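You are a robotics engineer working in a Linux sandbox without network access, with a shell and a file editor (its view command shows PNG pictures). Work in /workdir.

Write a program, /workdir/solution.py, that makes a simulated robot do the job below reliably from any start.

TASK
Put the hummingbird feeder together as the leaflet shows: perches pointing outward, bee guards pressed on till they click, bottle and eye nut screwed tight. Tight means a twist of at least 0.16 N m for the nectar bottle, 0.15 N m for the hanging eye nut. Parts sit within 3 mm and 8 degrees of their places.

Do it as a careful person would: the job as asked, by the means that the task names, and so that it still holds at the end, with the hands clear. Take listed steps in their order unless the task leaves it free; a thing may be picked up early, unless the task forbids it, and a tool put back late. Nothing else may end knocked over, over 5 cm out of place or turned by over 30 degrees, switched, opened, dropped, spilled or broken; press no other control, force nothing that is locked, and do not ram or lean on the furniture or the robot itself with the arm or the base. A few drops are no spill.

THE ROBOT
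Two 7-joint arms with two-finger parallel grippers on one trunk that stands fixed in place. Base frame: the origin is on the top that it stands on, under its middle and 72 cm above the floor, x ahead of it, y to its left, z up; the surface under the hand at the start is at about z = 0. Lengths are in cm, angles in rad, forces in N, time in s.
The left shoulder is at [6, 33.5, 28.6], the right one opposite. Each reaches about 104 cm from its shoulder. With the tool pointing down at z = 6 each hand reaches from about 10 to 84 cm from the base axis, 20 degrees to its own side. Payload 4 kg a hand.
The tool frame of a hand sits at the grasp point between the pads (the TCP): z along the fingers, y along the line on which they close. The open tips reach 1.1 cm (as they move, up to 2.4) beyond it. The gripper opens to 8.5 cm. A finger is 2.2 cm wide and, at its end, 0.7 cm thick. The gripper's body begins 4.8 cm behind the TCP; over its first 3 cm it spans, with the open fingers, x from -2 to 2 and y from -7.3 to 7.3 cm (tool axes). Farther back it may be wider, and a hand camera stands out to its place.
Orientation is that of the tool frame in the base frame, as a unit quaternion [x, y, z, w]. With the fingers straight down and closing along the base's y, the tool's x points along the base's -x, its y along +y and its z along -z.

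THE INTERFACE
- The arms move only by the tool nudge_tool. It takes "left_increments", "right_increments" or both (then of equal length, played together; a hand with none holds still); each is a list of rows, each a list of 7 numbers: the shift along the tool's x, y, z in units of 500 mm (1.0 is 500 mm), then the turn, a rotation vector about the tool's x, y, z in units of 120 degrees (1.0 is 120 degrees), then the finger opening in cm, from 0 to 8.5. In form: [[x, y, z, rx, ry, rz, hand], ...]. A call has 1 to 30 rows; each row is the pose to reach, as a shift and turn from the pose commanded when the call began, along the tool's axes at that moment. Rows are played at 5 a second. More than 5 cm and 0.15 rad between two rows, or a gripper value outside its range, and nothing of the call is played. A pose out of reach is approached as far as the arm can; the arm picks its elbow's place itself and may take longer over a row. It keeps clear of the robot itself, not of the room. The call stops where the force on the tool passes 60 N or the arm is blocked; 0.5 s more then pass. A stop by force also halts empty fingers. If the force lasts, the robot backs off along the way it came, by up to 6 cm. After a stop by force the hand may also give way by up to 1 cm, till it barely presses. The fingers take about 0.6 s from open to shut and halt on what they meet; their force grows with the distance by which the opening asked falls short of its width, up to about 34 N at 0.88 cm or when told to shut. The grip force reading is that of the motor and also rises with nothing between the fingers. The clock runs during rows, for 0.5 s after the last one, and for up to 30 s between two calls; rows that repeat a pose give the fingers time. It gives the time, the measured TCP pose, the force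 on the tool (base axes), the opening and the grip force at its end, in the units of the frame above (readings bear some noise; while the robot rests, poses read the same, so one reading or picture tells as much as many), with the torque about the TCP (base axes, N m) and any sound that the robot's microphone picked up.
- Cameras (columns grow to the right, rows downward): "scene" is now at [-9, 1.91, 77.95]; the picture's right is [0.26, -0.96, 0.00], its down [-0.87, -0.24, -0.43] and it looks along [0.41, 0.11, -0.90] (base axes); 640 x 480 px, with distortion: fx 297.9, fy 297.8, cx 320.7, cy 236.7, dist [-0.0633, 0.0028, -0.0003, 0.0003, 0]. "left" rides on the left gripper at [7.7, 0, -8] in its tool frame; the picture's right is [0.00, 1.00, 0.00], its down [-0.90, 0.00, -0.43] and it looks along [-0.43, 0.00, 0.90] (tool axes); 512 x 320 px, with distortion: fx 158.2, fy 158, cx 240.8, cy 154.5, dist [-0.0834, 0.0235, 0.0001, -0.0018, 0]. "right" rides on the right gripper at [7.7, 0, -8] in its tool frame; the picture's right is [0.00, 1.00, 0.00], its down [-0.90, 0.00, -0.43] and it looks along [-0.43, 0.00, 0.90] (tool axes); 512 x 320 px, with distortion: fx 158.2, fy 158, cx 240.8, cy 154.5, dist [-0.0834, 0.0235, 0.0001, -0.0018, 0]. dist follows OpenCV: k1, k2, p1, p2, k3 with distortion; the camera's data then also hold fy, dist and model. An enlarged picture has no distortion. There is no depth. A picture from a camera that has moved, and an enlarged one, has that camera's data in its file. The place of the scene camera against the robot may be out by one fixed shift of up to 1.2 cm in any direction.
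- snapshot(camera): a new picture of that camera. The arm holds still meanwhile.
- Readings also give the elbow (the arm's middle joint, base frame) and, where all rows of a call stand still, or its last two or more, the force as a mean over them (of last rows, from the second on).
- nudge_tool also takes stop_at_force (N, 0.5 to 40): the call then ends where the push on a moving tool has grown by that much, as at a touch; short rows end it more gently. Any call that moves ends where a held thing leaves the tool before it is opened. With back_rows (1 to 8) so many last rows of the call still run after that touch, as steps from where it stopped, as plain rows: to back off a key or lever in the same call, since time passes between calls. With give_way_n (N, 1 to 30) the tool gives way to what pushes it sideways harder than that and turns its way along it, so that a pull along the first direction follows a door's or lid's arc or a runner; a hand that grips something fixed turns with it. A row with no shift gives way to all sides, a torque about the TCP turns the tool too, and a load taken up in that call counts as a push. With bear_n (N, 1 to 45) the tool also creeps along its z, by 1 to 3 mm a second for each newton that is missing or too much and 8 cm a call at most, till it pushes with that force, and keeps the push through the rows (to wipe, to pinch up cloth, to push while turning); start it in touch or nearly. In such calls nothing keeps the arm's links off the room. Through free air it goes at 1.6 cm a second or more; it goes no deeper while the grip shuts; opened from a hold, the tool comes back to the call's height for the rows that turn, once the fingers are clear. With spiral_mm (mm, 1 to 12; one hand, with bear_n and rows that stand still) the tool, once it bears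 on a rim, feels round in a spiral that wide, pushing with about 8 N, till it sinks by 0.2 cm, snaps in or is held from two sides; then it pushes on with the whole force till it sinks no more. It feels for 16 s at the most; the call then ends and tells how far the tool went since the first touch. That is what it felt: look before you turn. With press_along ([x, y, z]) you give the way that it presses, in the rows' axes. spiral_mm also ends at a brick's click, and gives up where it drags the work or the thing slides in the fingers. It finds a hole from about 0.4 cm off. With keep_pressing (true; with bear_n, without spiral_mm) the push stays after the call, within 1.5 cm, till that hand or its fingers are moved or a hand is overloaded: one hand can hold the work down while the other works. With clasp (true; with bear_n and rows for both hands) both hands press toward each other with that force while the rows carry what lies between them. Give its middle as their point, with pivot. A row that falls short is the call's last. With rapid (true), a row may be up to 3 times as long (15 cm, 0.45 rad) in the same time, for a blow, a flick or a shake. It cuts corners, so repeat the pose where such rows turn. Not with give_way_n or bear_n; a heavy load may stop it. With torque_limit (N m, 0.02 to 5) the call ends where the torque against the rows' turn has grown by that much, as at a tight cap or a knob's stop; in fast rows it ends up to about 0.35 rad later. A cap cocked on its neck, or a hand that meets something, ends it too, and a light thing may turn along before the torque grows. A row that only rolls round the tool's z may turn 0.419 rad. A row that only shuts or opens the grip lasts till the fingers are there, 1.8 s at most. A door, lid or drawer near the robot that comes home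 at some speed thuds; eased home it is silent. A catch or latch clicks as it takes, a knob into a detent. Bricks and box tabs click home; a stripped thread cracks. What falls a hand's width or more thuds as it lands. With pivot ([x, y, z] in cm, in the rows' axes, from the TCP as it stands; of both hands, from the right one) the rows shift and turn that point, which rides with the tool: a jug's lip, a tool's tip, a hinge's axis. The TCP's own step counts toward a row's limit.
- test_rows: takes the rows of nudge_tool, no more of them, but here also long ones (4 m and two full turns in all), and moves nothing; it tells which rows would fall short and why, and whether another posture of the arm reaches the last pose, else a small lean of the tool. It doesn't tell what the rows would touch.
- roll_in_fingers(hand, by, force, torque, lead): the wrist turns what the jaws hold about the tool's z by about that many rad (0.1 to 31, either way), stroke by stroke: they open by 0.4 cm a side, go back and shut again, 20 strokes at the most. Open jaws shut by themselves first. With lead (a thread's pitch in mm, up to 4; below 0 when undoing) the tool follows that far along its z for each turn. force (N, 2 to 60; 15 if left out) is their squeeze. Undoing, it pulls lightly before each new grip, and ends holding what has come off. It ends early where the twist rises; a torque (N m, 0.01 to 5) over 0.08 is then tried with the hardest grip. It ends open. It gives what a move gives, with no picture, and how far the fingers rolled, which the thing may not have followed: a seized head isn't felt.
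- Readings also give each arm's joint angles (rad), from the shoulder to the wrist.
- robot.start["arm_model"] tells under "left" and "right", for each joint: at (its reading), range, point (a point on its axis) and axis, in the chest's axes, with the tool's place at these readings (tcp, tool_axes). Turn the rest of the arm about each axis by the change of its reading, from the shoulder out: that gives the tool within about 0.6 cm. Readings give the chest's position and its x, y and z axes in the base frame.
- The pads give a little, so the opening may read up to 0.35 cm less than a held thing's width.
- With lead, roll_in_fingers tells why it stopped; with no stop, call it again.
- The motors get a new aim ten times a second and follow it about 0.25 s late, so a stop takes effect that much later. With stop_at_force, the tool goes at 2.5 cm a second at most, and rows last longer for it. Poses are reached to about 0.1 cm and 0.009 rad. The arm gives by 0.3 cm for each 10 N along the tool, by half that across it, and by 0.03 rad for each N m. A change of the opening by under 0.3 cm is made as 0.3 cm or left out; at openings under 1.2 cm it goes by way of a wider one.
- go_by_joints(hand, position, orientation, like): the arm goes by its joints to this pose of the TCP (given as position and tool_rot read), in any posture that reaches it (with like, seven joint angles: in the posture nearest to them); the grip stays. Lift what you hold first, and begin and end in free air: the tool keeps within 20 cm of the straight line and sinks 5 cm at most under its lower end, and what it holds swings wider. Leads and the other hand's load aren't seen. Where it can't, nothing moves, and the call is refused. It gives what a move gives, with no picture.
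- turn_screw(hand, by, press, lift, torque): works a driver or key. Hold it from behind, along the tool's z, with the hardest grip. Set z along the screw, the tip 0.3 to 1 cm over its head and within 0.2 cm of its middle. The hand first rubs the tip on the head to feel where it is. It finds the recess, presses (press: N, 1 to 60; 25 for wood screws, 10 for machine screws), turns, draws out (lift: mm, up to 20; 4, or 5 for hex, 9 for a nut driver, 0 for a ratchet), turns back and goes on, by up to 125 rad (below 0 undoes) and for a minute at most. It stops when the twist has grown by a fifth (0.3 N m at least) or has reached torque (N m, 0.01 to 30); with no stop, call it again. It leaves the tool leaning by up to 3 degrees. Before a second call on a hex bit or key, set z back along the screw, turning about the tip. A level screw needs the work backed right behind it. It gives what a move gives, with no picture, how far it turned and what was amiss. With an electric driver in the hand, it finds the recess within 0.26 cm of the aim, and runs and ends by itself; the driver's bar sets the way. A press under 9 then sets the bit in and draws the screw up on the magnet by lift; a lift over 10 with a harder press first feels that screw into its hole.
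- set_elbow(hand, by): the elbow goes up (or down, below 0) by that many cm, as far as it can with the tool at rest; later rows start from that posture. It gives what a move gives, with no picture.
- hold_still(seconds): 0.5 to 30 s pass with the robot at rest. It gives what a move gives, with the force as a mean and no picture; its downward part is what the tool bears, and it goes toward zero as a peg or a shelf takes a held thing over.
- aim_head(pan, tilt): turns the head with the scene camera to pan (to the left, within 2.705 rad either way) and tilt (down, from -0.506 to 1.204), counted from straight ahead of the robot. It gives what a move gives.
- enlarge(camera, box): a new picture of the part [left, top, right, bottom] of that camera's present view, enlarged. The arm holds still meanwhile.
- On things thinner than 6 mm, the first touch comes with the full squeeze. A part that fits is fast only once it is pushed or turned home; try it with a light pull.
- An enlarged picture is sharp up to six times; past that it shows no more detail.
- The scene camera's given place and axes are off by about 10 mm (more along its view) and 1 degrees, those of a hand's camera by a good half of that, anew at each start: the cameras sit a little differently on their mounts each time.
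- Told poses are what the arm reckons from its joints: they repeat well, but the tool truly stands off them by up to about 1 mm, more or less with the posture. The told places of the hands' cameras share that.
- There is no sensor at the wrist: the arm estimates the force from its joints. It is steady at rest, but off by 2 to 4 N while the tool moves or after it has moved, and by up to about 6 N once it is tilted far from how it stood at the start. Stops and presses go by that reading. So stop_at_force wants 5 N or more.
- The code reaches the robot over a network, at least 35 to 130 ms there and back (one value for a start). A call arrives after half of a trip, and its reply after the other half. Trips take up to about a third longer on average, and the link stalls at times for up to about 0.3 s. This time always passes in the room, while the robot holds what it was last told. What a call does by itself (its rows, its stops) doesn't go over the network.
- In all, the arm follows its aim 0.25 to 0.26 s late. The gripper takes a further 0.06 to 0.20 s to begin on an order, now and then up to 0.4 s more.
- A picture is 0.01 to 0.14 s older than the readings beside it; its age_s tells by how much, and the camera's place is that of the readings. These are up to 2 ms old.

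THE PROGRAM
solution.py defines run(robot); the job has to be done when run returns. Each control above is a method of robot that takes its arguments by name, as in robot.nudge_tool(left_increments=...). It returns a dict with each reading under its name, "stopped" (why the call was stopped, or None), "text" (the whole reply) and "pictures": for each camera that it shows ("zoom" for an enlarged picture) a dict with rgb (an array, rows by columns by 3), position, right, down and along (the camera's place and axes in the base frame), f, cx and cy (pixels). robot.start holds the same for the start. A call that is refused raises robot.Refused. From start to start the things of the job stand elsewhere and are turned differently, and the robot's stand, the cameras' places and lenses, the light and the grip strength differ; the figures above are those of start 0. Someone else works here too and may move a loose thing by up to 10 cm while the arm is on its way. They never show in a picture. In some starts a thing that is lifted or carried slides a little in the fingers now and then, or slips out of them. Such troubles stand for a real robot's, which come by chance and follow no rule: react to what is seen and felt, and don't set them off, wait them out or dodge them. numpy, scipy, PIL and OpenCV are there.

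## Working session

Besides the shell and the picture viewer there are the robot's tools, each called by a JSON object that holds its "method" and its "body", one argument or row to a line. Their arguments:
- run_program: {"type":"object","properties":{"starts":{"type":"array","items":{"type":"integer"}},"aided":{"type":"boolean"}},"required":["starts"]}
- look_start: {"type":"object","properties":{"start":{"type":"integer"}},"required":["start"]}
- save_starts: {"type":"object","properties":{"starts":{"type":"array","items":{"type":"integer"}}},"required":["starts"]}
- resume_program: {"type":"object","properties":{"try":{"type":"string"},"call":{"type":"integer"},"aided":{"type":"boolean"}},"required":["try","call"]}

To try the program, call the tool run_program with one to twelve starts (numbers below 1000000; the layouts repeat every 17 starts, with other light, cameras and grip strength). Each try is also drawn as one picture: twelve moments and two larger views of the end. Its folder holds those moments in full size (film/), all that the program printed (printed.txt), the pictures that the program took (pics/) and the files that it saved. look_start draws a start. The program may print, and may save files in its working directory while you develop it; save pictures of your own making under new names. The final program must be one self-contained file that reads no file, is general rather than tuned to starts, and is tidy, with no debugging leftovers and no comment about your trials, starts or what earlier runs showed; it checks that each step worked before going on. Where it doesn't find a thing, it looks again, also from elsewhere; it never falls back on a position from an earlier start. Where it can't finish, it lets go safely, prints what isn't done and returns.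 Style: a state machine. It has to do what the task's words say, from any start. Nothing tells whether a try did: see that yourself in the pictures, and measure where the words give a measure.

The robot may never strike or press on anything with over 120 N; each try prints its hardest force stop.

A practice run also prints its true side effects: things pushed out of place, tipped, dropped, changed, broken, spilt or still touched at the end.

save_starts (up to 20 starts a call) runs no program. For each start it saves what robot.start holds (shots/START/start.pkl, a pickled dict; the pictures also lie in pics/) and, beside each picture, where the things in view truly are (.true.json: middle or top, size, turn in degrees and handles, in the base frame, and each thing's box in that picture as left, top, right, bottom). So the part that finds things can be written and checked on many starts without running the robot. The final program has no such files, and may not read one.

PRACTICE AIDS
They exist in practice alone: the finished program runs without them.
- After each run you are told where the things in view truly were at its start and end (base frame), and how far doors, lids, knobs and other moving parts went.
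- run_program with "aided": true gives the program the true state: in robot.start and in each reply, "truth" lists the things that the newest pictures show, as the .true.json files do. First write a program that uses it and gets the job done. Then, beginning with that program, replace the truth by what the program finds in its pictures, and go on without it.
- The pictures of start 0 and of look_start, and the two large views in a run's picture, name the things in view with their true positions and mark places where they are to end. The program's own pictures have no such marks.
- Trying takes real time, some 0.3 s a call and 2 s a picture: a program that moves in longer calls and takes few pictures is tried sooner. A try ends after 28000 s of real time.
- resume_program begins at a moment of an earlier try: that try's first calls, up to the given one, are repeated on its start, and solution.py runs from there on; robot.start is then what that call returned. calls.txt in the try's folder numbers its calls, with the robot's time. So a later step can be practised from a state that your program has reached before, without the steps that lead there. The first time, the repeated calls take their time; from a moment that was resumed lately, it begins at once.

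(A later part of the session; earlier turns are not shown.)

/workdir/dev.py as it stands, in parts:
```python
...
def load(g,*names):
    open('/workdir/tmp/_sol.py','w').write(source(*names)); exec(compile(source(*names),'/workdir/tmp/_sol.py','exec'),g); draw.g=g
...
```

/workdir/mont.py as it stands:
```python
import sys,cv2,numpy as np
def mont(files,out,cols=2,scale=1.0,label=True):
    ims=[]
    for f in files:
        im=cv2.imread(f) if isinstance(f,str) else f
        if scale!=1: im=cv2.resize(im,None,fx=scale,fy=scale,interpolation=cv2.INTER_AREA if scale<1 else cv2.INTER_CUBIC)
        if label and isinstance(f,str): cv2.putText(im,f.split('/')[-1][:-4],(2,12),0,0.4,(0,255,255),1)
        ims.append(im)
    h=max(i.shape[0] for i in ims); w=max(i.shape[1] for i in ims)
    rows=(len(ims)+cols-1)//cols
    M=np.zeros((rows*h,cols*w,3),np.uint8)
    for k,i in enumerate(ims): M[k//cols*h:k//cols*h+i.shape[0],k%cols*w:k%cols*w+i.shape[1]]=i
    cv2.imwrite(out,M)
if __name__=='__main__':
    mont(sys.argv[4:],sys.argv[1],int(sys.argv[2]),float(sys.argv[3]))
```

```bash
cd /workdir; cat src/e_vision.py
```

```text
# ---------------------------------------------------------------- pictures and model fitting

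FREE = (3.0, 3.0, 3.0, 1.0, 1.0, 1.0)
LOOSE = (1.0, 1.0, 0.3, 0.3, 0.3, 1.0)
LEVEL = (1.0, 1.0, 0.1, 0.003, 0.003, 1.0)
FLAT = (1.0, 1.0, 0.02, 0.002, 0.002, 1.0)


class Thing:
    """A thing of some kind at a pose that is known to within `doubt` cm."""

    def __init__(self, kind, pose, doubt=0.1):
        self.kind, self.solid, self.pose, self.doubt = kind, kind.solid, pose, doubt
        self.score = self.seen = 0.0
        self.expect(FLAT)

    def expect(self, spread, axes=np.eye(3)):
        """Ties the next fit to the present pose, with a spread along and about the given axes."""
        rot = np.kron(np.eye(2), axes)
        self.belief, self.firmness = self.pose, rot @ np.diag(1 / np.square(spread)) @ rot.T
        return self

    @property
    def middle(self):
        return carry(self.pose, self.solid.middle)

    @property
    def cloud(self):
        return carry(self.pose, self.solid.cloud)

    def distance(self, points, limit=np.inf):
        """How far the points are from its surface, up to a limit."""
        return np.minimum(self.kind.tree.query(carry(inverse(self.pose), points), distance_upper_bound=limit)[0], limit)


class Eye:
    """A camera, with the correction from its told pose to its true one."""

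    def __init__(self):
        self.fix = np.eye(4)
        self.spread = np.array([0.7] * 3 + [0.012] * 3)
        self.firmness = np.diag(1 / self.spread ** 2)


def told_pose(picture):
    axes = np.column_stack([picture[key] for key in ("right", "down", "along")])
    return frame(Rotation.from_matrix(axes).as_matrix(), picture["position"])


def ramp(value, start, end):
    return np.clip((value - start) / (end - start), 0, 1)


def hues(rgb):
    """Redness, yellowness and lightness, all on a logarithmic scale."""
    red, green, blue = np.moveaxis(np.log(rgb + 8), -1, 0)
    return red - green, green - blue, (red + green + blue) / 3


class View:
    """An enlarged picture, which has no distortion, and the parts of the robot that hide things in it."""

    def __init__(self, picture, eye, screens=(), balls=None):
        self.eye, self.told, self.screens = eye, told_pose(picture), list(screens)
        self.focal, self.centre = picture["f"], np.array([picture["cx"], picture["cy"]])
        self.rgb = cv2.GaussianBlur(np.asarray(picture["rgb"], np.float32), (0, 0), 0.8)
        self.size, self.made = np.array(self.rgb.shape[1::-1]), {}
        red, yellow, light = hues(self.rgb[::4, ::4])
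        grey = (np.abs(red) < 0.2) & (np.abs(yellow - 0.08) < 0.25) & (light > 3.9)
        self.cast = (np.median(red[grey]), np.median(yellow[grey])) if grey.sum() > 300 else (0.0, 0.1)
        self.depth = np.full(self.rgb.shape[:2], np.inf, np.float32)
        if balls is not None:
            local = self.local(balls[:, :3])
            for k in np.argsort(-local[:, 2]):
                if local[k, 2] > balls[k, 3] + 1:
                    ring = cross(unit(local[k]), [(np.cos(a), np.sin(a), 0) for a in np.arange(12) * PI / 6])
                    corners = np.clip(self.pixels(local[k] + unit(ring) * balls[k, 3]), -9999, 9999)
                    cv2.fillConvexPoly(self.depth, corners.astype(np.int32), float(local[k, 2]))

    def around(self, point, radius, fineness=np.inf):
        """The part of the picture about a point, with at most `fineness` pixels per cm."""
        scale, middle = self.scale(point), self.project(point)
        low = np.clip(middle - 1.3 * radius * scale, 0, self.size - 24).astype(int)
        high = np.clip(middle + 1.3 * radius * scale, low + 24, self.size).astype(int)
        ratio = min(1.0, max(fineness / scale, 16 / (high - low).min()))
        part, window = copy.copy(self), np.s_[low[1]:high[1], low[0]:high[0]]
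        part.rgb = cv2.resize(self.rgb[window], None, fx=ratio, fy=ratio, interpolation=cv2.INTER_AREA)
        part.size, part.made = np.array(part.rgb.shape[1::-1]), {}
        part.depth = cv2.resize(self.depth[window], tuple(part.size), interpolation=cv2.INTER_NEAREST)
        part.focal, part.centre = self.focal * ratio, (self.centre - low + 0.5) * ratio - 0.5
        return part

    @property
    def pose(self):
        return self.told @ self.eye.fix

    def local(self, points):
        return carry(inverse(self.pose), points)

    def pixels(self, local):
        return local[..., :2] / np.maximum(local[..., 2:], 1e-3) * self.focal + self.centre

    def project(self, points):
        return self.pixels(self.local(points))

    def scale(self, point):
        """Pixels per cm at a point."""
        return self.focal / max(self.local(point)[2], 1.0)

    def rays(self, pixels):
        flat = (np.asarray(pixels, float) - self.centre) / self.focal
        return np.concatenate([flat, np.ones_like(flat[..., :1])], -1) @ self.pose[:3, :3].T

    def on_level(self, pixels, height):
        rays, origin = self.rays(pixels), self.pose[:3, 3]
        return origin + rays * (height - origin[2]) / np.minimum(rays[..., 2:], -1e-3)

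    def shows(self, pixels, margin=2):
        return ((pixels > margin) & (pixels < self.size - 1 - margin)).all(axis=-1)

    def open_to(self, points):
        """Which points lie in the picture, with no arm in front of them."""
        local = self.local(points)
        pixels = self.pixels(local)
        cells = np.clip(pixels, 0, self.size - 1).astype(int)
        return self.shows(pixels, 3) & (local[..., 2] > 2) & (local[..., 2] < self.depth[cells[..., 1], cells[..., 0]])

    def slopes(self, shrink=1):
        """The relative slopes of three tones along the columns and the rows of the shrunk picture."""
        if shrink not in self.made:
            tone = self.rgb @ np.float32([[0.3, 0.5, 0.2], [0.9, -0.9, 0.0], [0.3, 0.3, -0.6]]).T
            if shrink > 1:
                tone = cv2.GaussianBlur(tone, (0, 0), 0.45 * shrink)[::shrink, ::shrink]
            light = cv2.GaussianBlur(tone[..., 0], (0, 0), max(8 / shrink, 3))[..., None] + 20
            self.made[shrink] = [cv2.Sobel(tone, cv2.CV_32F, dx, 1 - dx, scale=1 / 8) / light for dx in (1, 0)]
        return self.made[shrink]

    def field(self, shrink):
        """Edge directions (as doubled angles) times their distinctness, in the shrunk picture."""
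        if ("field", shrink) not in self.made:
            gx, gy = self.slopes(shrink)
            doubled = np.dstack([(gx * gx - gy * gy).sum(axis=2), (2 * gx * gy).sum(axis=2)])
            self.made["field", shrink] = doubled / (norm(doubled)[..., None] + np.float32(0.035 ** 2))
        return self.made["field", shrink]

    def stain(self, colour):
        """How surely each pixel has a colour."""
        if colour not in self.made:
            red, yellow, light = hues(self.rgb)
            red, yellow = red - self.cast[0], yellow - self.cast[1]
            if colour == "red":
                stain = ramp(red, 0.07, 0.18) * ramp(yellow - 0.2 * red, 0.15, 0.05)
            elif colour == "green":
                stain = ramp(red, -0.1, -0.3) * ramp(yellow, 0.0, 0.12)
            elif colour == "gold":
                stain = ramp(yellow - red, 0.15, 0.4) * ramp(yellow, 0.35, 0.55) * ramp(red, -0.12, -0.02)
            elif colour == "wood":
                stain = ramp(yellow, 0.1, 0.2) * ramp(red, 0.0, 0.06) * ramp(yellow - 0.3 * red, 0.0, 0.1)
            else:
                size = int(np.clip(2.4 * self.scale(self.on_level(self.size / 2, 0)), 5, 250))
                lift = cv2.morphologyEx(light, cv2.MORPH_TOPHAT, np.ones((size, size), np.uint8))
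                stain = ramp(lift, 0.1, 0.22) * ramp(np.hypot(red, yellow), 0.3, 0.2)
            self.made[colour] = (stain * ramp(light, 2.7, 3.0)).astype(np.float32)
        return self.made[colour]

    def silhouette(self, solids, rim=0):
        """The pixels that the (solid, pose) pairs cover, widened by `rim` pixels."""
        mask = np.zeros(self.size[::-1], np.uint8)
        for solid, pose in solids:
            local = self.local(carry(pose, solid.points))
            faces = solid.faces[solid.facing(carry(inverse(pose), self.pose[:3, 3]))]
            corners = np.clip(self.pixels(local), -2e4, 2e4)[faces[(local[faces, 2] > 0.5).all(axis=1)]]
            near = ((corners.max(axis=1) > 0) & (corners.min(axis=1) < self.size)).all(axis=1)
            for triangle in np.rint(corners[near] * 16).astype(np.int32):
                cv2.fillConvexPoly(mask, triangle, 1, shift=4)
        return cv2.dilate(mask, np.ones((2 * int(rim) + 1,) * 2, np.uint8)) > 0


def sample(image, pixels):
    """The image's values at pixels given as an (n, m, 2) array."""
    return cv2.remap(image, pixels.astype(np.float32), None, cv2.INTER_LINEAR, borderMode=cv2.BORDER_REPLICATE)


def shapes(things):
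    return [(thing.solid, thing.pose) for thing in things]


def hidden(view, local, solids, slack=0.04):
    """Which points, given in the camera's frame, lie behind any of the (solid, pose) pairs."""
    result = np.zeros(len(local), bool)
    for solid, pose in solids:
        pose = inverse(view.pose) @ pose
        middle = carry(pose, solid.middle)
        near = np.flatnonzero(~result & (norm(cross(unit(local), middle)) < solid.radius))
        if not len(near):
            continue
        corners = carry(pose, solid.points)[solid.faces[solid.facing(inverse(pose)[:3, 3])]]
        spans = cross(np.roll(corners, -1, axis=1), np.roll(corners, -2, axis=1))
        volume = np.sum(spans[:, 0] * corners[:, 0], axis=1)
        spans = (spans[np.abs(volume) > 1e-7] / volume[np.abs(volume) > 1e-7, None, None]).astype(np.float32)
        points = (local[near] * (1 - slack / norm(local[near]))[:, None]).astype(np.float32).T
        a, b, c = (spans[:, k] @ points for k in range(3))
        result[near] = ((np.minimum(np.minimum(a, b), c) >= 0) & (a + b + c > 1)).any(axis=0)
    return result


class Outline:
    """Points along the edges of a thing that show in a view."""

    def __init__(self, view, thing, others=(), most=500):
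        self.view, self.thing, solid, inner = view, thing, thing.solid, thing.kind.inner
        eye = carry(inverse(thing.pose), view.pose[:3, 3])
        front = solid.facing(eye)[solid.sides]
        turning = front[:, 0] != front[:, 1]
        chosen = np.flatnonzero(turning | (solid.sharp & front.any(axis=1) & (inner > 0)))
        start, end = solid.points[solid.edges[chosen]].transpose(1, 0, 2)
        lengths = norm(cross(end - start, unit(start - eye)))
        total = np.cumsum(lengths)
        step = max(2.5 / view.scale(thing.middle), total[-1] / (2 * most))
        marks = np.arange(step / 2, total[-1], step)
        which = np.searchsorted(total, marks)
        self.tangents = (end - start)[which]
        self.points = end[which] - self.tangents * ((total[which] - marks) / lengths[which])[:, None]
        local, _, normals = self.locate()
        keep = ~hidden(view, local, [(solid, thing.pose)])
        whole = keep.sum()
        keep &= view.open_to(carry(thing.pose, self.points))
        keep[keep] = ~hidden(view, local[keep], [*shapes(others), *view.screens])
        self.share = keep.sum() / max(whole, 1)
        local, normals = local[keep], np.pad(normals[keep], ((0, 0), (0, 1)))
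        aside = normals * 2 * local[:, 2:] / view.focal
        self.rim = np.zeros(len(local))
        for sign in (1, -1):
            self.rim += sign * ~hidden(view, 50 * (local + sign * aside), [(solid, thing.pose)])
        self.points, self.tangents = self.points[keep], self.tangents[keep]
        self.weight = np.where(self.rim != 0, 1.0, inner)

    def locate(self):
        """The points in the camera's frame and in the picture, and the edges' normals there."""
        pose = inverse(self.view.pose) @ self.thing.pose
        local = carry(pose, self.points)
        normals = unit(cross(local, self.tangents @ pose[:3, :3].T)[:, :2])
        return local, self.view.pixels(local), normals

    def seek(self, reach):
        """For each point the offset along its normal to the likeliest edge, and how distinct that is."""
        _, pixels, normals = self.locate()
        span = int(np.ceil(2 * reach)) + 1
        steps = np.arange(-span, span + 1)
        probe = pixels[:, None] + steps[:, None] * normals[:, None]
        gx, gy = (sample(slope, probe) for slope in self.view.slopes())
        nx, ny = normals[:, 0, None, None], normals[:, 1, None, None]
        across = norm(gx * nx + gy * ny)
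        strength = np.maximum(across - 1.2 * norm(gx * ny - gy * nx), 0)[:, 1:-1]
        before, here, after = across[:, :-2], across[:, 1:-1], across[:, 2:]
        peak = (here >= before) & (here > after)
        merit = peak * strength / (strength + 0.04) * np.exp(-0.5 * (steps[1:-1] / reach) ** 2)
        best = np.arange(len(pixels)), merit.argmax(axis=1)
        bend = np.minimum(before - 2 * here + after, -1e-6)[best]
        offset = steps[1:-1][best[1]] + np.clip(0.5 * (before - after)[best] / bend, -0.5, 0.5)
        distinct = (peak * strength)[best] ** 2
        self.marks = pixels + offset[:, None] * normals
        self.trust = distinct / (distinct + 0.012 ** 2)
        return offset

    def match(self):
        """The weighted share of the points that have an edge on them."""
        if not self.weight.sum():
            return 0.0
        tolerance = max(1.1, 0.035 * self.view.scale(self.thing.middle))
        close = np.exp(-0.5 * (self.seek(tolerance) / tolerance) ** 2)
        return float(np.average(self.trust * close, weights=self.weight))

    def best_shift(self, reach):
        """Slides the outline by up to `reach` pixels: the best agreement and its shift."""
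        if self.weight.sum() < 5:
            return 0.0, np.zeros(2)
        _, pixels, normals = self.locate()
        shrink = int(np.clip(np.ptp(pixels, axis=0).max() / 70, 1, 4))
        span = int(np.ceil(reach / shrink))
        field = np.pad(self.view.field(shrink), ((span, span + 1), (span, span + 1), (0, 0)))
        cells = np.rint(pixels / shrink).astype(int)
        low, high = cells.min(axis=0), cells.max(axis=0) + 1
        stamp = np.zeros((*(high - low)[::-1], 2), np.float32)
        doubled = np.column_stack([normals[:, 0] ** 2 - normals[:, 1] ** 2, 2 * normals[:, 0] * normals[:, 1]])
        np.add.at(stamp, tuple((cells - low).T[::-1]), doubled * self.weight[:, None] / self.weight.sum())
        agreement = cv2.matchTemplate(field[low[1]:high[1] + 2 * span, low[0]:high[0] + 2 * span], stamp, cv2.TM_CCORR)
        _, top, _, where = cv2.minMaxLoc(agreement)
        return top, (np.array(where) - span) * float(shrink)


def slide(view, thing, reach, others=(), level=True):
    """Moves a thing by up to `reach` cm to where its edges agree best with the picture."""
    middle = thing.middle
    agreement, moved = Outline(view, thing, others, 350).best_shift(reach * view.scale(middle))
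    pixel = view.project(middle) + moved
    across = view.pose[:3, 3] + view.rays(pixel) * view.local(middle)[2]
    thing.pose = shift((view.on_level(pixel, middle[2]) if level else across) - middle) @ thing.pose
    return agreement


def fit(things, views, reaches=(5, 3, 1.5, 1.2), others=(), eyes=()):
    """Fits the things' poses, and the given cameras' corrections, to the edges in the views."""
    slots = {id(item): slice(6 * k, 6 * k + 6) for k, item in enumerate([*things, *eyes])}
    for reach in reaches:
        outlines = [Outline(view, thing, [other for other in (*others, *things) if other is not thing])
                    for view in views for thing in things]
        outlines = [outline for outline in outlines if outline.weight.sum() > 5]
        for step in range(4):
            square, pull = np.zeros((6 * len(slots),) * 2), np.zeros(6 * len(slots))
            for item in (*things, *eyes):
                if item in eyes:
                    error = np.r_[item.fix[:3, 3], rotvec(item.fix[:3, :3])]
                else:
                    error = np.r_[item.middle - carry(item.belief, item.solid.middle),
                                  rotvec(item.pose[:3, :3] @ item.belief[:3, :3].T)]
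                square[slots[id(item)], slots[id(item)]] = item.firmness
                pull[slots[id(item)]] = -item.firmness @ error
            for outline in outlines:
                view, thing = outline.view, outline.thing
                if step % 2 == 0:
                    outline.seek(reach)
                local, pixels, normals = outline.locate()
                miss = np.sum((outline.marks - pixels) * normals, axis=1)
                weight = outline.weight * outline.trust / (1 + (miss / (0.7 * reach)) ** 2) ** 2
                weight *= min(1.0, 80 / outline.weight.sum()) / 0.6 ** 2
                slope = np.column_stack([normals, -np.sum(normals * local[:, :2], axis=1) / local[:, 2]])
                slope *= view.focal / local[:, 2:]
                world = slope @ view.pose[:3, :3].T
                lever = (outline.points - thing.solid.middle) @ thing.pose[:3, :3].T
                jac = np.zeros((len(miss), len(pull)))
                jac[:, slots[id(thing)]] = np.hstack([world, cross(lever, world)])
                if view.eye in eyes:
                    jac[:, slots[id(view.eye)]] = -np.hstack([slope, cross(local, slope)])
                square += jac.T @ (jac * weight[:, None])
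                pull += jac.T @ (miss * weight)
            change = np.linalg.solve(square, pull).reshape(-1, 2, 3)
            for thing, (move, twist) in zip(things, change):
                thing.pose = shift(move) @ turn_about(twist, thing.middle) @ thing.pose
            for eye, (move, twist) in zip(eyes, change[len(things):]):
                eye.fix = eye.fix @ shift(move) @ turn(twist)
    for thing in things:
        own = [outline for outline in outlines if outline.thing is thing]
        thing.seen = max((outline.share for outline in own), default=0.0)
        thing.score = min((outline.match() for outline in own if outline.share > 0.4 * thing.seen), default=0.0)


def align_eye(eye, views, poses, solid):
    """Sets a camera's correction so that a solid's poses, found view by view, become one on the table."""
    marks = solid.middle + solid.radius * np.array([X, -X, Y, -Y]) * 0.7
    local = [view.local(carry(pose, marks)) for view, pose in zip(views, poses)]

    def unpack(values):
        return shift(values[:3]) @ turn(values[3:6]), shift(*values[6:8], 0) @ turn(Z * values[8])

    def misses(values):
        fix, pose = unpack(values)
        errors = [carry(view.told @ fix, seen) - carry(pose, marks) for view, seen in zip(views, local)]
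        return np.r_[np.ravel(errors) / 0.1, values[:6] / eye.spread]

    eye.fix, pose = unpack(least_squares(misses, np.r_[np.zeros(6), poses[0][:2, 3], heading(poses[0])]).x)
    return pose
```

```bash
cd /workdir; cat src/f_finding.py; cat dev.py; cat tmp/s1.py
```

```text
# ---------------------------------------------------------------- finding things

def stitch(tiles, size=(1920, 1440)):
    """One picture made of enlarged parts of the same view, the middle one in the middle of the list."""
    def lens(picture):
        return np.array([[picture["f"], 0, picture["cx"]], [0, picture["f"], picture["cy"]], [0, 0, 1]])

    whole = dict(tiles[len(tiles) // 2], cx=size[0] / 2, cy=size[1] / 2, rgb=np.zeros((*size[::-1], 3), np.uint8))
    for tile in tiles:
        mapping = lens(whole) @ told_pose(whole)[:3, :3].T @ told_pose(tile)[:3, :3] @ np.linalg.inv(lens(tile))
        part = cv2.warpPerspective(np.ascontiguousarray(tile["rgb"]), mapping, size, borderMode=cv2.BORDER_REPLICATE)
        filled = cv2.warpPerspective(np.ones(tile["rgb"].shape[:2], np.uint8), mapping, size) > 0
        shared = filled & whole["rgb"].any(axis=2)
        gain = np.median((whole["rgb"][shared] + 1.0) / (part[shared] + 1.0)) if shared.sum() > 500 else 1.0
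        whole["rgb"][filled] = np.clip(part[filled] * gain, 1, 255)
    return whole


def polygon(corners, step):
    """Points along a closed line, and its directions there."""
    corners = np.asarray(corners, float)
    sides = np.roll(corners, -1, axis=0) - corners
    counts = np.ceil(norm(sides) / step).astype(int)
    points = [corner + np.outer((np.arange(n) + 0.5) / n, side) for corner, side, n in zip(corners, sides, counts)]
    return np.vstack(points), np.repeat(unit(sides), counts, axis=0)


def circle(radius, height, count=40):
    return [(radius * np.cos(a), radius * np.sin(a), height) for a in np.arange(count) * 2 * PI / count]


def grid(middle, reach, step):
    """Points on the table about a middle."""
    steps = np.arange(-reach, reach + step / 2, step)
    return np.array([(middle[0] + x, middle[1] + y, 0.0) for x in steps for y in steps])


def vote(view, line, spots, yaws, shrink, apart=5.0, count=4):
    """The poses on the table at which a line of edges agrees best with the picture."""
    field = np.pad(view.field(shrink) * np.isinf(view.depth[::shrink, ::shrink, None]), ((1, 1), (1, 1), (0, 0)))
    scores = np.zeros((len(yaws), len(spots)))
    offsets = (spots @ view.pose[:3, :3]).astype(np.float32)
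    for row, yaw in zip(scores, yaws):
        points = view.local(carry(turn(Z * yaw), line[0])).astype(np.float32)
        for point, way in zip(points, carry(turn(Z * yaw), line[1]) @ view.pose[:3, :3]):
            local = offsets + point
            cells = np.clip(view.pixels(local) / shrink + 1.5, 0, np.array(field.shape[1::-1]) - 1).astype(int)
            nx, ny = local[:, 1] * way[2] - local[:, 2] * way[1], local[:, 2] * way[0] - local[:, 0] * way[2]
            fx, fy = field[cells[:, 1], cells[:, 0]].T
            row += (fx * (nx * nx - ny * ny) + fy * 2 * nx * ny) / (nx * nx + ny * ny + 1e-9)
    poses = []
    while len(poses) < count and scores.max() > 0:
        yaw, spot = np.unravel_index(scores.argmax(), scores.shape)
        poses.append(shift(spots[spot]) @ turn(Z * yaws[yaw]))
        scores[:, norm(spots - spots[spot]) < apart] = 0
    return poses


def reaches_for(view, thing, doubt):
    """Search widths in pixels for a fit that starts up to `doubt` cm off."""
    scale = view.scale(thing.middle)
    return np.geomspace(max(doubt * scale, 2.0), max(0.03 * scale, 1.2), 4 if doubt * scale > 4 else 3)


def best_spin(view, thing, others, reach=0.4):
    """Turns a thing about its own z axis, and slides it, to where its edges agree best."""
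    start, tried = thing.pose, []
    count = int(np.clip(thing.kind.period * thing.solid.radius / 0.35, 5, 16))
    for spin in wrap(np.arange(count) * thing.kind.period / count, thing.kind.period):
        thing.pose = start @ turn(Z * spin)
        tried.append((slide(view, thing, reach, others), thing.pose))
    thing.pose = max(tried, key=lambda pair: pair[0])[1]


def find_table(view):
    corners = np.array([(-1, -1, 0), (1, -1, 0), (1, 1, 0), (-1, 1, 0)]) * np.r_[TABLE_SIZE / 2, 0]
    spots = grid((25, 0), 60, 2.5)
    spots = spots[(norm(spots) < 62) & (spots[:, 0] > -10)]
    coarse = view.around(view.on_level(view.size / 2, 0), 999, 3)
    tones = np.dstack(hues(coarse.rgb))

    def tones_at(points):
        return sample(tones, coarse.project(points[coarse.open_to(points)])[None])[0]

    grey = np.median(tones_at(grid((25, 0), 20, 2)), axis=0)
    tables = [Thing(TABLE, pose, 3.0) for pose in vote(view, polygon(corners, 7), spots, np.arange(0, PI, 2 * DEG), 12, count=6)]
    for table in tables:
        fit([table.expect((3, 3, 0.02, 0.001, 0.001, 0.1))], [coarse], (6, 4, 3))
        border = tones_at(np.vstack([carry(table.pose, polygon(corners - inset * np.sign(corners), 2)[0]) for inset in (3, 6)]))
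        table.score *= table.seen * np.mean((np.abs(border - grey) < (0.07, 0.07, 0.6)).all(axis=1)) ** 3
    return max(tables, key=lambda table: table.score, default=None)


def on_table(table, points, margin=0.0):
    return (np.abs(carry(inverse(table.pose), points)[..., :2]) < TABLE_SIZE / 2 - margin).all(axis=-1)


def find_leaflet(view, table):
    sheet = carry(SHEET, [(0, -21.2, 0), (0, 21.2, 0), (0, 21.2, 30.3), (0, -21.2, 30.3)])
    spots = grid(table.middle, 76, 1.5)
    spots = spots[on_table(table, spots, 8)]
    coarse = view.around(table.middle, 999, 4)
    found = []
    for back in heading(table.pose) + np.array([PI / 2, -PI / 2]):
        for pose in vote(view, polygon(sheet, 4), spots, back + np.arange(-45, 46, 3) * DEG, 9, count=3):
            found.append(Thing(LEAFLET, pose, 3.0))
            fit([found[-1].expect((3, 3, 0.02, 0.001, 0.001, 0.2))], [coarse], (6, 4, 2))
    printed = np.maximum(coarse.stain("red"), coarse.stain("green"))
    found = [thing for thing in found if printed[coarse.silhouette(shapes([thing]))].sum() > 100]
    return max(found, key=lambda thing: thing.score * thing.seen, default=None)


def find_basin(view, spots, others=(), covered=False):
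    """The basin, standing at one of the spots on the table."""
    rim = polygon(circle(7.2, 2.35) if covered else circle(6.82, 2.0), 2)
    scale = view.scale(spots.mean(axis=0))
    found = []
    for pose in vote(view, rim, spots, [0.0], int(np.clip(0.5 * scale, 2, 14))):
        basin = Thing(BASIN, pose)
        near = view.around(basin.middle, 12, 14)
        riders = [Thing(COVER, pose @ shift(0, 0, 2))] * covered
        best_spin(near, basin, [*others, *riders], 0.8)
        fit([basin.expect(FLAT)], [near], reaches_for(near, basin, 0.3), [*others, *riders])
        found.append(basin)
    return max(found, key=lambda thing: thing.score * min(thing.seen, 0.5), default=None)


def unexplained(view, colour, things):
    """The stain of a colour that none of the things accounts for, and the pixels that tell nothing."""
    rim = 1 + 0.2 * view.scale(view.on_level(view.size / 2, 0))
    painted = [(solid, thing.pose) for thing in things for paint, solid in thing.kind.paints if paint == colour]
    robot = np.isfinite(view.depth) | view.silhouette(view.screens, rim)
    taken = view.silhouette(painted, rim) | (robot & (colour == "white"))
    tall = [thing for thing in things if thing.kind not in (COVER, RACK, STAND, BASIN)]
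    return view.stain(colour) * ~taken, taken | robot | view.silhouette(shapes(tall))


def shadows(view, kind, spot, reach, others):
    """Poses about a spot whose silhouettes cover most of the unexplained stain, the likeliest first."""
    size = kind.solid.radius
    near = view.around(spot, size + reach + 1, min(14 / size, 0.8 / kind.spacing))
    stain, blank = (cv2.resize(np.float32(image), tuple(near.size), interpolation=cv2.INTER_AREA)
                    for image in unexplained(view.around(spot, size + reach + 1, 16), kind.colour, others))
    worth = np.where(blank > 0.5, 1.2 * stain - 0.2, 2 * stain - 1 + 0.4 * (kind is MOAT))
    half, span = int(1.25 * size * near.scale(spot)) + 2, int(reach * near.scale(spot)) + 1
    corner = np.rint(near.project(spot)).astype(int) - half - span
    cells = np.stack(np.meshgrid(*[np.arange(2 * (half + span) + 1)] * 2), -1) + corner
    worth = cv2.remap(worth, np.float32(cells), None, cv2.INTER_NEAREST, borderValue=-0.1)
    windows = np.lib.stride_tricks.sliding_window_view(worth, (2 * half + 1,) * 2).reshape((2 * span + 1) ** 2, -1)
    middles = carry(kind.attitudes, [kind.solid.middle])[:, 0]
    poses = kind.attitudes.copy()
    poses[:, :3, 3] += near.on_level(near.project(spot), middles[:, 2:]) - middles
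    lens = np.column_stack([near.focal * np.eye(3, 2), np.r_[near.centre - near.project(spot) + half + 0.5, 1]])
    cameras = np.float32(lens @ (inverse(near.pose) @ poses)[:, :3])
    cloud = np.float32(np.vstack([kind.solid.cloud.T, np.ones(len(kind.solid.cloud))]))
    stamps = np.zeros((len(poses), (2 * half + 1) ** 2), np.float32)
    for batch in np.array_split(np.arange(len(poses)), len(poses) // 100 + 1):
        rays = cameras[batch] @ cloud
        marks = np.clip(rays[:, :2] / np.maximum(rays[:, 2:], 1), 0, 2 * half).astype(np.int32)
        stamps[batch[:, None], marks[:, 1] * (2 * half + 1) + marks[:, 0]] = 1
    scores = stamps @ windows.T
    moves = np.column_stack(np.divmod(scores.argmax(axis=1), 2 * span + 1)[::-1]) - span
    places, scores = near.on_level(corner + half + span + moves, middles[:, 2:]), scores.max(axis=1)
    likely = scores > np.maximum(0.6 * scores.max(), 0.1 * stamps.sum(axis=1))
    return [(shift(places[k] - middles[k]) @ kind.attitudes[k], kind.resting[k]) for k in np.argsort(-scores) if likely[k]]


def filled(view, thing, others):
    """How well a thing's silhouette and the stain of its colour agree."""
    near = view.around(thing.middle, thing.solid.radius + 1, 16)
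    stain, blank = unexplained(near, thing.kind.colour, others)
    inside = near.silhouette([(thing.solid, thing.pose)])
    about = cv2.dilate(np.uint8(inside), np.ones((2 * int(0.5 * near.scale(thing.middle)) + 1,) * 2, np.uint8)) > 0
    telling = inside & (~blank | (stain > 0.5))
    return stain[telling].sum() / (max(telling.sum(), 0.6 * inside.sum()) + 0.5 * stain[about & ~inside].sum() + 4)


def rate(views, thing, others):
    """How well a fitted thing explains the views, from 0 to 1."""
    showing = [view for view in views if view.open_to(thing.middle)]
    colour = min((filled(view, thing, others) for view in showing), default=0.0)
    return thing.score * min(1.0, colour / 0.7) * min(1.0, thing.seen / 0.4)


def neighbours(things, point, reach):
    return [thing for thing in things if norm(thing.middle - point) < reach + thing.solid.radius]


def varied(hints, kind, count):
    """The likeliest of the hints that differ from each other, those at rest first."""
    long_axis = X if kind is PERCH else Z
    chosen = []
    for pose, resting in [hint for hint in hints if hint[1]][:1] + hints[:300]:
        if len(chosen) < count and all(
                angle(pose[2, :3], other[2, :3]) + angle(pose[:3, :3] @ long_axis, other[:3, :3] @ long_axis) > 0.6
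                for other, _ in chosen):
            chosen.append((pose, resting))
    return chosen


def recognise(views, kind, spot, reach, others, guesses=(), tries=4):
    """The thing of a kind that best explains the views about a spot; its score tells how well."""
    size = kind.solid.radius
    others = neighbours(others, spot, size + reach + 8)
    hints = varied(shadows(views[-1], kind, spot, reach, others), kind, tries)
    views = [view.around(spot, size + reach + 1.5, 24 if size < 4 else 12) for view in views]
    best = None
    for pose, resting in [(guess, False) for guess in guesses] + hints:
        thing = Thing(kind, pose)
        if size < 4 and views[-1].scale(spot) < 14:
            thing.score = filled(views[-1], thing, others) - (0.1 if resting else 0.2)
        else:
            if 0 < kind.period < PI / 2:
                best_spin(views[-1], thing, others, 0.3 + 0.04 * size)
            if len(views) > 1 and not resting:
                raise_onto_support(views, thing, others)
            fit([thing.expect(FLAT if resting and size > 4 else LOOSE)], views,
                reaches_for(views[-1], thing, 0.2 + 0.03 * size), others)
            thing = settled(views, thing, others)
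        if best is None or thing.score > best.score:
            best = thing
        if best.score > 0.65 and kind.period < PI:
            break
    return best


def raise_onto_support(views, thing, others):
    """Moves a thing along the last view's line of sight to where the first view has it too."""
    toward, start, tried = views[-1].pose[:3, 3] - thing.middle, thing.pose, []
    for lift in np.arange(0, 3.6, 0.5):
        thing.pose = shift(toward * lift / toward[2]) @ start
        tried.append((filled(views[0], thing, others) - 0.01 * lift, thing.pose))
    thing.pose = max(tried, key=lambda pair: pair[0])[1]


def settled(views, thing, others):
    """The thing with its rating as score, laid flat on the table if that fits about as well."""
    thing.score = 0.9 * rate(views, thing, others)
    pose, tip = thing.kind.at_rest(thing.pose)
    if tip < 0.35:
        flat, eye = Thing(thing.kind, pose), views[-1].pose[:3, 3]
        flat.pose = shift(eye + (thing.middle - eye) * (flat.middle - eye)[2] / (thing.middle - eye)[2] - flat.middle) @ pose
        give = 0.003 if abs(pose[2, 2]) > 0.99 else 0.04
        fit([flat.expect((1, 1, 0.05, give, give, 1))], views, reaches_for(views[-1], flat, 0.12)[-2:], others)
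        flat.score = rate(views, flat, others)
        if flat.score > thing.score:
            return flat
    return thing


def discover(view, kind, things, table):
    """New things of a kind in a view, and the spots of stain that stay unexplained."""
    middle = view.on_level(view.size / 2, 0)
    small = view.around(middle, 999, 2.5)
    stain = unexplained(view.around(middle, 999, 8), kind.colour, things)[0]
    ground = small.on_level(np.stack(np.meshgrid(*map(np.arange, small.size)), -1), 0.8)
    stain = cv2.resize(stain, tuple(small.size), interpolation=cv2.INTER_AREA) * on_table(table, ground, 1.0)
    size = kind.solid.radius
    found, odd = [], []
    for _ in range(2 * kind.count + 2):
        density = cv2.GaussianBlur(stain, (0, 0), min(0.5 * size, 2.0) * small.scale(middle))
        row, column = np.unravel_index(density.argmax(), density.shape)
        if density[row, column] < (0.09 if kind in (PERCH, NUT) else 0.16):
            break
        spot = ground[row, column]
        thing = recognise([view], kind, spot, 0.8 * size + 0.3, [*things, *found], tries=3)
        if thing is not None and thing.score > GOOD and not clashes(thing, [*things, *found]):
            found.append(thing)
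            stain[small.silhouette(shapes([thing]), 1) | (norm(ground - spot) < 0.4)] = 0
        else:
            odd.append(spot)
            stain[norm(ground - spot) < max(size, 2.0)] = 0
    return found, odd


def clashes(thing, others):
    """Whether much of a thing would lie in the same place as another."""
    return any(np.mean(other.distance(thing.cloud[::7], 0.3) < 0.2) > 0.45 for other in neighbours(others, thing.middle, 0))


GOOD = 0.45
"""Offline helpers."""
import glob,json,pickle,sys,time,cv2,numpy as np
from mont import mont
np.set_printoptions(precision=2,suppress=True,linewidth=170)
def source(*names): return ''.join(open(f).read() for f in sorted(glob.glob('/workdir/src/*.py')) if not names or f.split('/')[-1][0] in names)
def load(g,*names):
    open('/workdir/tmp/_sol.py','w').write(source(*names)); exec(compile(source(*names),'/workdir/tmp/_sol.py','exec'),g); draw.g=g
def pic(path):
    d=json.load(open(path[:-4]+'.json')); d['rgb']=cv2.imread(path)[:,:,::-1]; return d
def draw(view,things,others=(),k=1,label=False):
    im=cv2.resize(view.rgb[:,:,::-1].clip(0,255).astype(np.uint8),None,fx=k,fy=k,interpolation=cv2.INTER_CUBIC if k>1 else cv2.INTER_AREA)
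    for b in things:
        o=draw.g['Outline'](view,b,[c for c in (*others,*things) if c is not b],1200)
        if not len(o.points): continue
        _,px,_=o.locate()
        for p,r in zip(px,o.rim):
            x,y=np.rint((p+.5)*k-.5).astype(int); im[y:y+1+(k>1.5),x:x+1+(k>1.5)]=(255,0,255) if r else (255,120,0)
        if label: cv2.putText(im,f'{b.kind.name.split()[-1][:2]}{b.score*100:.0f}',tuple(((px.max(0))*k).astype(int).tolist()),0,.38,(255,0,0),1)
    return im
def truth(s):
    T=[]
    for f in glob.glob(f'/workdir/shots/{s%17}/pics/*.true.json'):
        for t in json.load(open(f))['things']:
            if not any(t['centre']==u['centre'] for u in T): T.append(t)
    return T
import sys; sys.path.insert(0,'.')
from dev import *
exec(open('tmp/b1.py').read().split('if __name__')[0])
out=[]
for s in map(int,sys.argv[1:]):
    t=time.time()
    T=pickle.load(open(f'runs/008_start{s}/pics.pkl','rb'))['tiles']
    v=View(stitch(T),Eye(),balls=allballs(T[0]['reading'])); t1=time.time()
    table=find_table(v); t2=time.time(); leaf=find_leaflet(v,table); t3=time.time()
    sp=grid(table.middle,76,.7); sp=sp[on_table(table,sp,6)]
    basin=find_basin(v,sp,[leaf]); t4=time.time()
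    things=[leaf,basin]; odds=[]
    for k in BY_SIZE:
        f,odd=discover(v,k,things,table); things+=f; odds+=[k.name.split()[-1][:2] for p in odd]
    print(s,np.diff([t,t1,t2,t3,t4,time.time()]).round(1),f'{table.score:.2f} {leaf.score:.2f} {basin.score:.2f}',{k.name.split()[-1]:[round(x.score*100) for x in things if x.kind is k] for k in BY_SIZE},' '.join(odds))
    out.append(draw(v,things+[table],k=.45,label=True)[:,110:750])
mont(out,'tmp/a.png',3)
```

```bash
cd /workdir; cat tmp/exp2.py; cat tmp/b1.py; cat mont.py; ls runs runs/007_start17 runs/008_start17; python -c "
import pickle
d=pickle.load(open('shots/0/start.pkl','rb'))
print(d.keys())
print({k:(v if k!='rgb' else v.shape) for k,v in d['pictures']['left'].items()})
print(d['text'][:1500])
"
```

```text
import time, pickle
class Xp:
    def __init__(s, robot):
        s.robot=robot; s.r=robot.start; s.open={'left':8.5,'right':8.5}; s.log=[]; s.pics={}
        chest=frame(np.array(s.r['chest axes']).T,s.r['chest position'])
        s.ch={h:Chain(robot.start['arm_model'][h],chest) for h in HANDS} if 'arm_model' in robot.start else None
    def call(s,name,**k):
        r=getattr(s.robot,name)(**k)
        if 'left_position' in r: s.r=r
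        s.log.append((name,k,{a:b for a,b in r.items() if a!='pictures'}))
        return r
    def q(s,h): return np.array(s.r[h+'_joint angles'])
    def pose(s,h): return frame(Rotation.from_quat(s.r[h+'_tool_rot']).as_matrix(),s.r[h+'_position'])
    def goq(s,h,q):
        T=s.ch[h].forward(q)[0]; q0=s.q(h); t0=s.r['time']; w=time.time()
        try: r=s.call('go_by_joints',hand=h,position=list(T[:3,3]),orientation=list(Rotation.from_matrix(T[:3,:3]).as_quat()),like=list(q))
        except s.robot.Refused as e:
            print('refused',h,np.round(q,2),e); return False
        print('goq',h,'dq',np.round(np.abs(q-q0).max(),2),np.round(norm(q-q0),2),'t',round(r['time']-t0,1),'real',round(time.time()-w,1),'err',np.round(np.abs(s.q(h)-q).max(),3),r['stopped'])
        return True
    def go(s,h,T):
        i,q=s.ch[h].postures([T])
        if not len(q): print('no ik',h,np.round(T[:3,3])); return False
        return s.goq(h,q[np.argmin(norm(q-s.q(h))*.3+np.abs(q[:,2])+np.abs(q[:,4])*.5)])
    def line(s,h,T,op=None,step=4,**k):
        if op is not None: s.open[h]=op
        A=s.pose(h); P=between(A,T,step); P=P+[P[-1]]
        rows=[list((inverse(A)@p)[:3,3]/50)+list(rotvec((inverse(A)@p)[:3,:3])/(2*PI/3))+[s.open[h]] for p in P]
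        return s.call('nudge_tool',**{h+'_increments':rows[:30]},**k)
    def zoom(s,h,P,rad,name):
        c=carry(s.pose(h),[7.7,0,-8]); A=np.array([[0,1,0],[-.903,0,-.43],[-.43,0,.903]])@s.pose(h)[:3,:3].T
        v=A@(np.array(P,float)-c); x,y=v[:2]/v[2]; r2=x*x+y*y; k=1-.0834*r2+.0235*r2*r2
        u=240.8+158.2*x*k; w=154.5+158*y*k; a=158.2*rad/v[2]
        box=[int(max(0,u-a*1.6)),int(max(0,w-a)),int(min(512,u+a*1.6)),int(min(320,w+a))]
        return s.shot(h,box,name)
    def shot(s,h,box,name):
        try: p=s.call('enlarge',camera=h,box=box)['pictures']['zoom']
        except s.robot.Refused as e: print(name,e); return
        p=dict(p); p['cam']=h; p['tool']=s.pose(h) if h in HANDS else None; p['open']=s.r[h+'_grip_width'] if h in HANDS else None
        p['reading']={a:b for a,b in s.r.items() if a not in('pictures','text','arm_model')}
        s.pics.setdefault(name,[]).append(p); return p
    def look(s,h,P,az,elev,dist,rad,name):
        # camera on top, looking along azimuth az, elev below the horizon
        R=pointing(az*DEG+PI,-(90-elev+25.4)*DEG) if elev<70 else pointing(az*DEG,(90-elev-15)*DEG)
        d=np.array([np.cos(az*DEG)*np.cos(elev*DEG),np.sin(az*DEG)*np.cos(elev*DEG),-np.sin(elev*DEG)])
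        T=shift(np.array(P)-d*dist)@R@shift(-7.7,0,8)
        if s.go(h,T): s.zoom(h,P,rad,name)
    def save(s):
        pickle.dump(s.log,open('log.pkl','wb')); pickle.dump(s.pics,open('pics.pkl','wb'))
import sys; sys.path.insert(0,'.')
from dev import *
load(globals(),'a','b','c','d','e','f')
P7=pickle.load(open('runs/007_start17/pics.pkl','rb'))
st=pickle.load(open('shots/0/start.pkl','rb'))
chest=frame(np.array(st['chest axes']).T,st['chest position']); CH={h:Chain(st['arm_model'][h],chest) for h in HANDS}
def allballs(r):
    B=[MAST]
    for h in HANDS:
        T,p,_=CH[h].forward(np.array(r[h+'_joint angles'])); B+=[link_balls(p),column_balls(CH[h]),moved_balls(T,hand_balls(r[h+'_grip_width']))]
    return np.vstack(B)
def outline(im,mask):
    cs,_=cv2.findContours(np.uint8(mask),cv2.RETR_LIST,cv2.CHAIN_APPROX_NONE); im=im[:,:,::-1].copy(); cv2.drawContours(im,cs,-1,(0,255,255),1); return im
if __name__=='__main__':
    out=[]
    for k in (0,3,5):
        p=P7['grip'][k]; v=View(p,Eye(),balls=allballs(p['reading'])); out.append(outline(p['rgb'],np.isfinite(v.depth))[60:380,100:612])
    E=Eye(); E.fix=pickle.load(open('tmp/cal17b.pkl','rb'))[0]
    for p in P7['fingers'][:3]:
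        v=View(p,E); out.append(outline(p['rgb'],v.silhouette([(s,p['tool']) for s in hand_screens(p['open'])])))
    p=P7['mast'][0]; v=View(p,Eye(),balls=allballs(p['reading'])); out.append(outline(p['rgb'],np.isfinite(v.depth)))
    p=P7['mast'][1]; v=View(p,Eye(),balls=allballs(p['reading'])); out.append(outline(p['rgb'],np.isfinite(v.depth)))
    T=pickle.load(open('runs/008_start24/pics.pkl','rb'))['tiles']; p=stitch(T); v=View(p,Eye(),balls=allballs(p['reading']))
    out.append(outline(cv2.resize(p['rgb'],(427,320),interpolation=cv2.INTER_AREA),cv2.resize(np.uint8(np.isfinite(v.depth)),(427,320))))
    mont(out,'tmp/a.png',3)
import sys,cv2,numpy as np
def mont(files,out,cols=2,scale=1.0,label=True):
    ims=[]
    for f in files:
        im=cv2.imread(f) if isinstance(f,str) else f
        if scale!=1: im=cv2.resize(im,None,fx=scale,fy=scale,interpolation=cv2.INTER_AREA if scale<1 else cv2.INTER_CUBIC)
        if label and isinstance(f,str): cv2.putText(im,f.split('/')[-1][:-4],(2,12),0,0.4,(0,255,255),1)
        ims.append(im)
    h=max(i.shape[0] for i in ims); w=max(i.shape[1] for i in ims)
    rows=(len(ims)+cols-1)//cols
    M=np.zeros((rows*h,cols*w,3),np.uint8)
    for k,i in enumerate(ims): M[k//cols*h:k//cols*h+i.shape[0],k%cols*w:k%cols*w+i.shape[1]]=i
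    cv2.imwrite(out,M)
if __name__=='__main__':
    mont(sys.argv[4:],sys.argv[1],int(sys.argv[2]),float(sys.argv[3]))
runs:
002_start1
003_start0
004_start0
005_start13
005_start17
005_start7
005_start9
006_start17
007_start17
008_start17
008_start18
008_start19
008_start20
008_start21
008_start22
008_start23
008_start24
008_start25

runs/007_start17:
calls.txt
film
film.png
log.pkl
out.txt
pics
pics.pkl
printed.txt
solution.py

runs/008_start17:
calls.txt
film
film.png
log.pkl
out.txt
pics
pics.pkl
printed.txt
solution.py
dict_keys(['stopped', 'text', 'time', 'left_position', 'left_tool_rot', 'left_contact_force', 'left_ft_torque', 'left_grip_width', 'left_grasp_force', 'left_joint angles', 'left_elbow', 'right_position', 'right_tool_rot', 'right_contact_force', 'right_ft_torque', 'right_grip_width', 'right_grasp_force', 'right_joint angles', 'right_elbow', 'chest position', 'chest axes', 'head pan, tilt', 'pictures', 'arm_model'])
{'position': array([34.44, 18.6 , 35.49]), 'right': array([-1.7e-03,  1.0e+00,  6.0e-04]), 'down': array([0.9037, 0.0012, 0.4282]), 'along': array([ 0.4282,  0.0013, -0.9037]), 'f': 158.2, 'cx': 240.8, 'cy': 154.5, 'fy': 158.0, 'dist': array([-0.0834,  0.0235,  0.0001, -0.0018,  0.    ]), 'model': 'radial', 'age_s': 0.049, 'rgb': (320, 512, 3)}
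time: 0.0
left_position: [42.1, 18.51, 27.39]
left_tool_rot: [0.0, 1.0, 0.0, -0.001]
left_contact_force: [0.0, 0.0, 0.0]
left_ft_torque: [0.0, 0.0, 0.0]
left_grip_width: 8.53
left_grasp_force: 0.1
left_joint angles: [-0.089, 0.284, -0.606, 1.691, 0.171, 1.22, 2.585]
left_elbow: [17.4, 34.7, 69.11]
right_position: [48.55, -24.42, 31.51]
right_tool_rot: [0.001, 1.0, 0.001, 0.001]
right_contact_force: [0.0, 0.0, 0.0]
right_ft_torque: [0.0, 0.0, 0.0]
right_grip_width: 8.53
right_grasp_force: 0.1
right_joint angles: [-0.494, 0.524, -1.134, 1.443, 0.473, 1.468, 2.505]
right_elbow: [23.6, -43.5, 65.31]
chest position: [-0.0, 0.01, 28.58]
chest axes: [[1.0, 0.0, 0.0], [0.0, 1.0, 0.0], [0.0, 0.0, 1.0]]
head pan, tilt: [0.265, 1.131]
```

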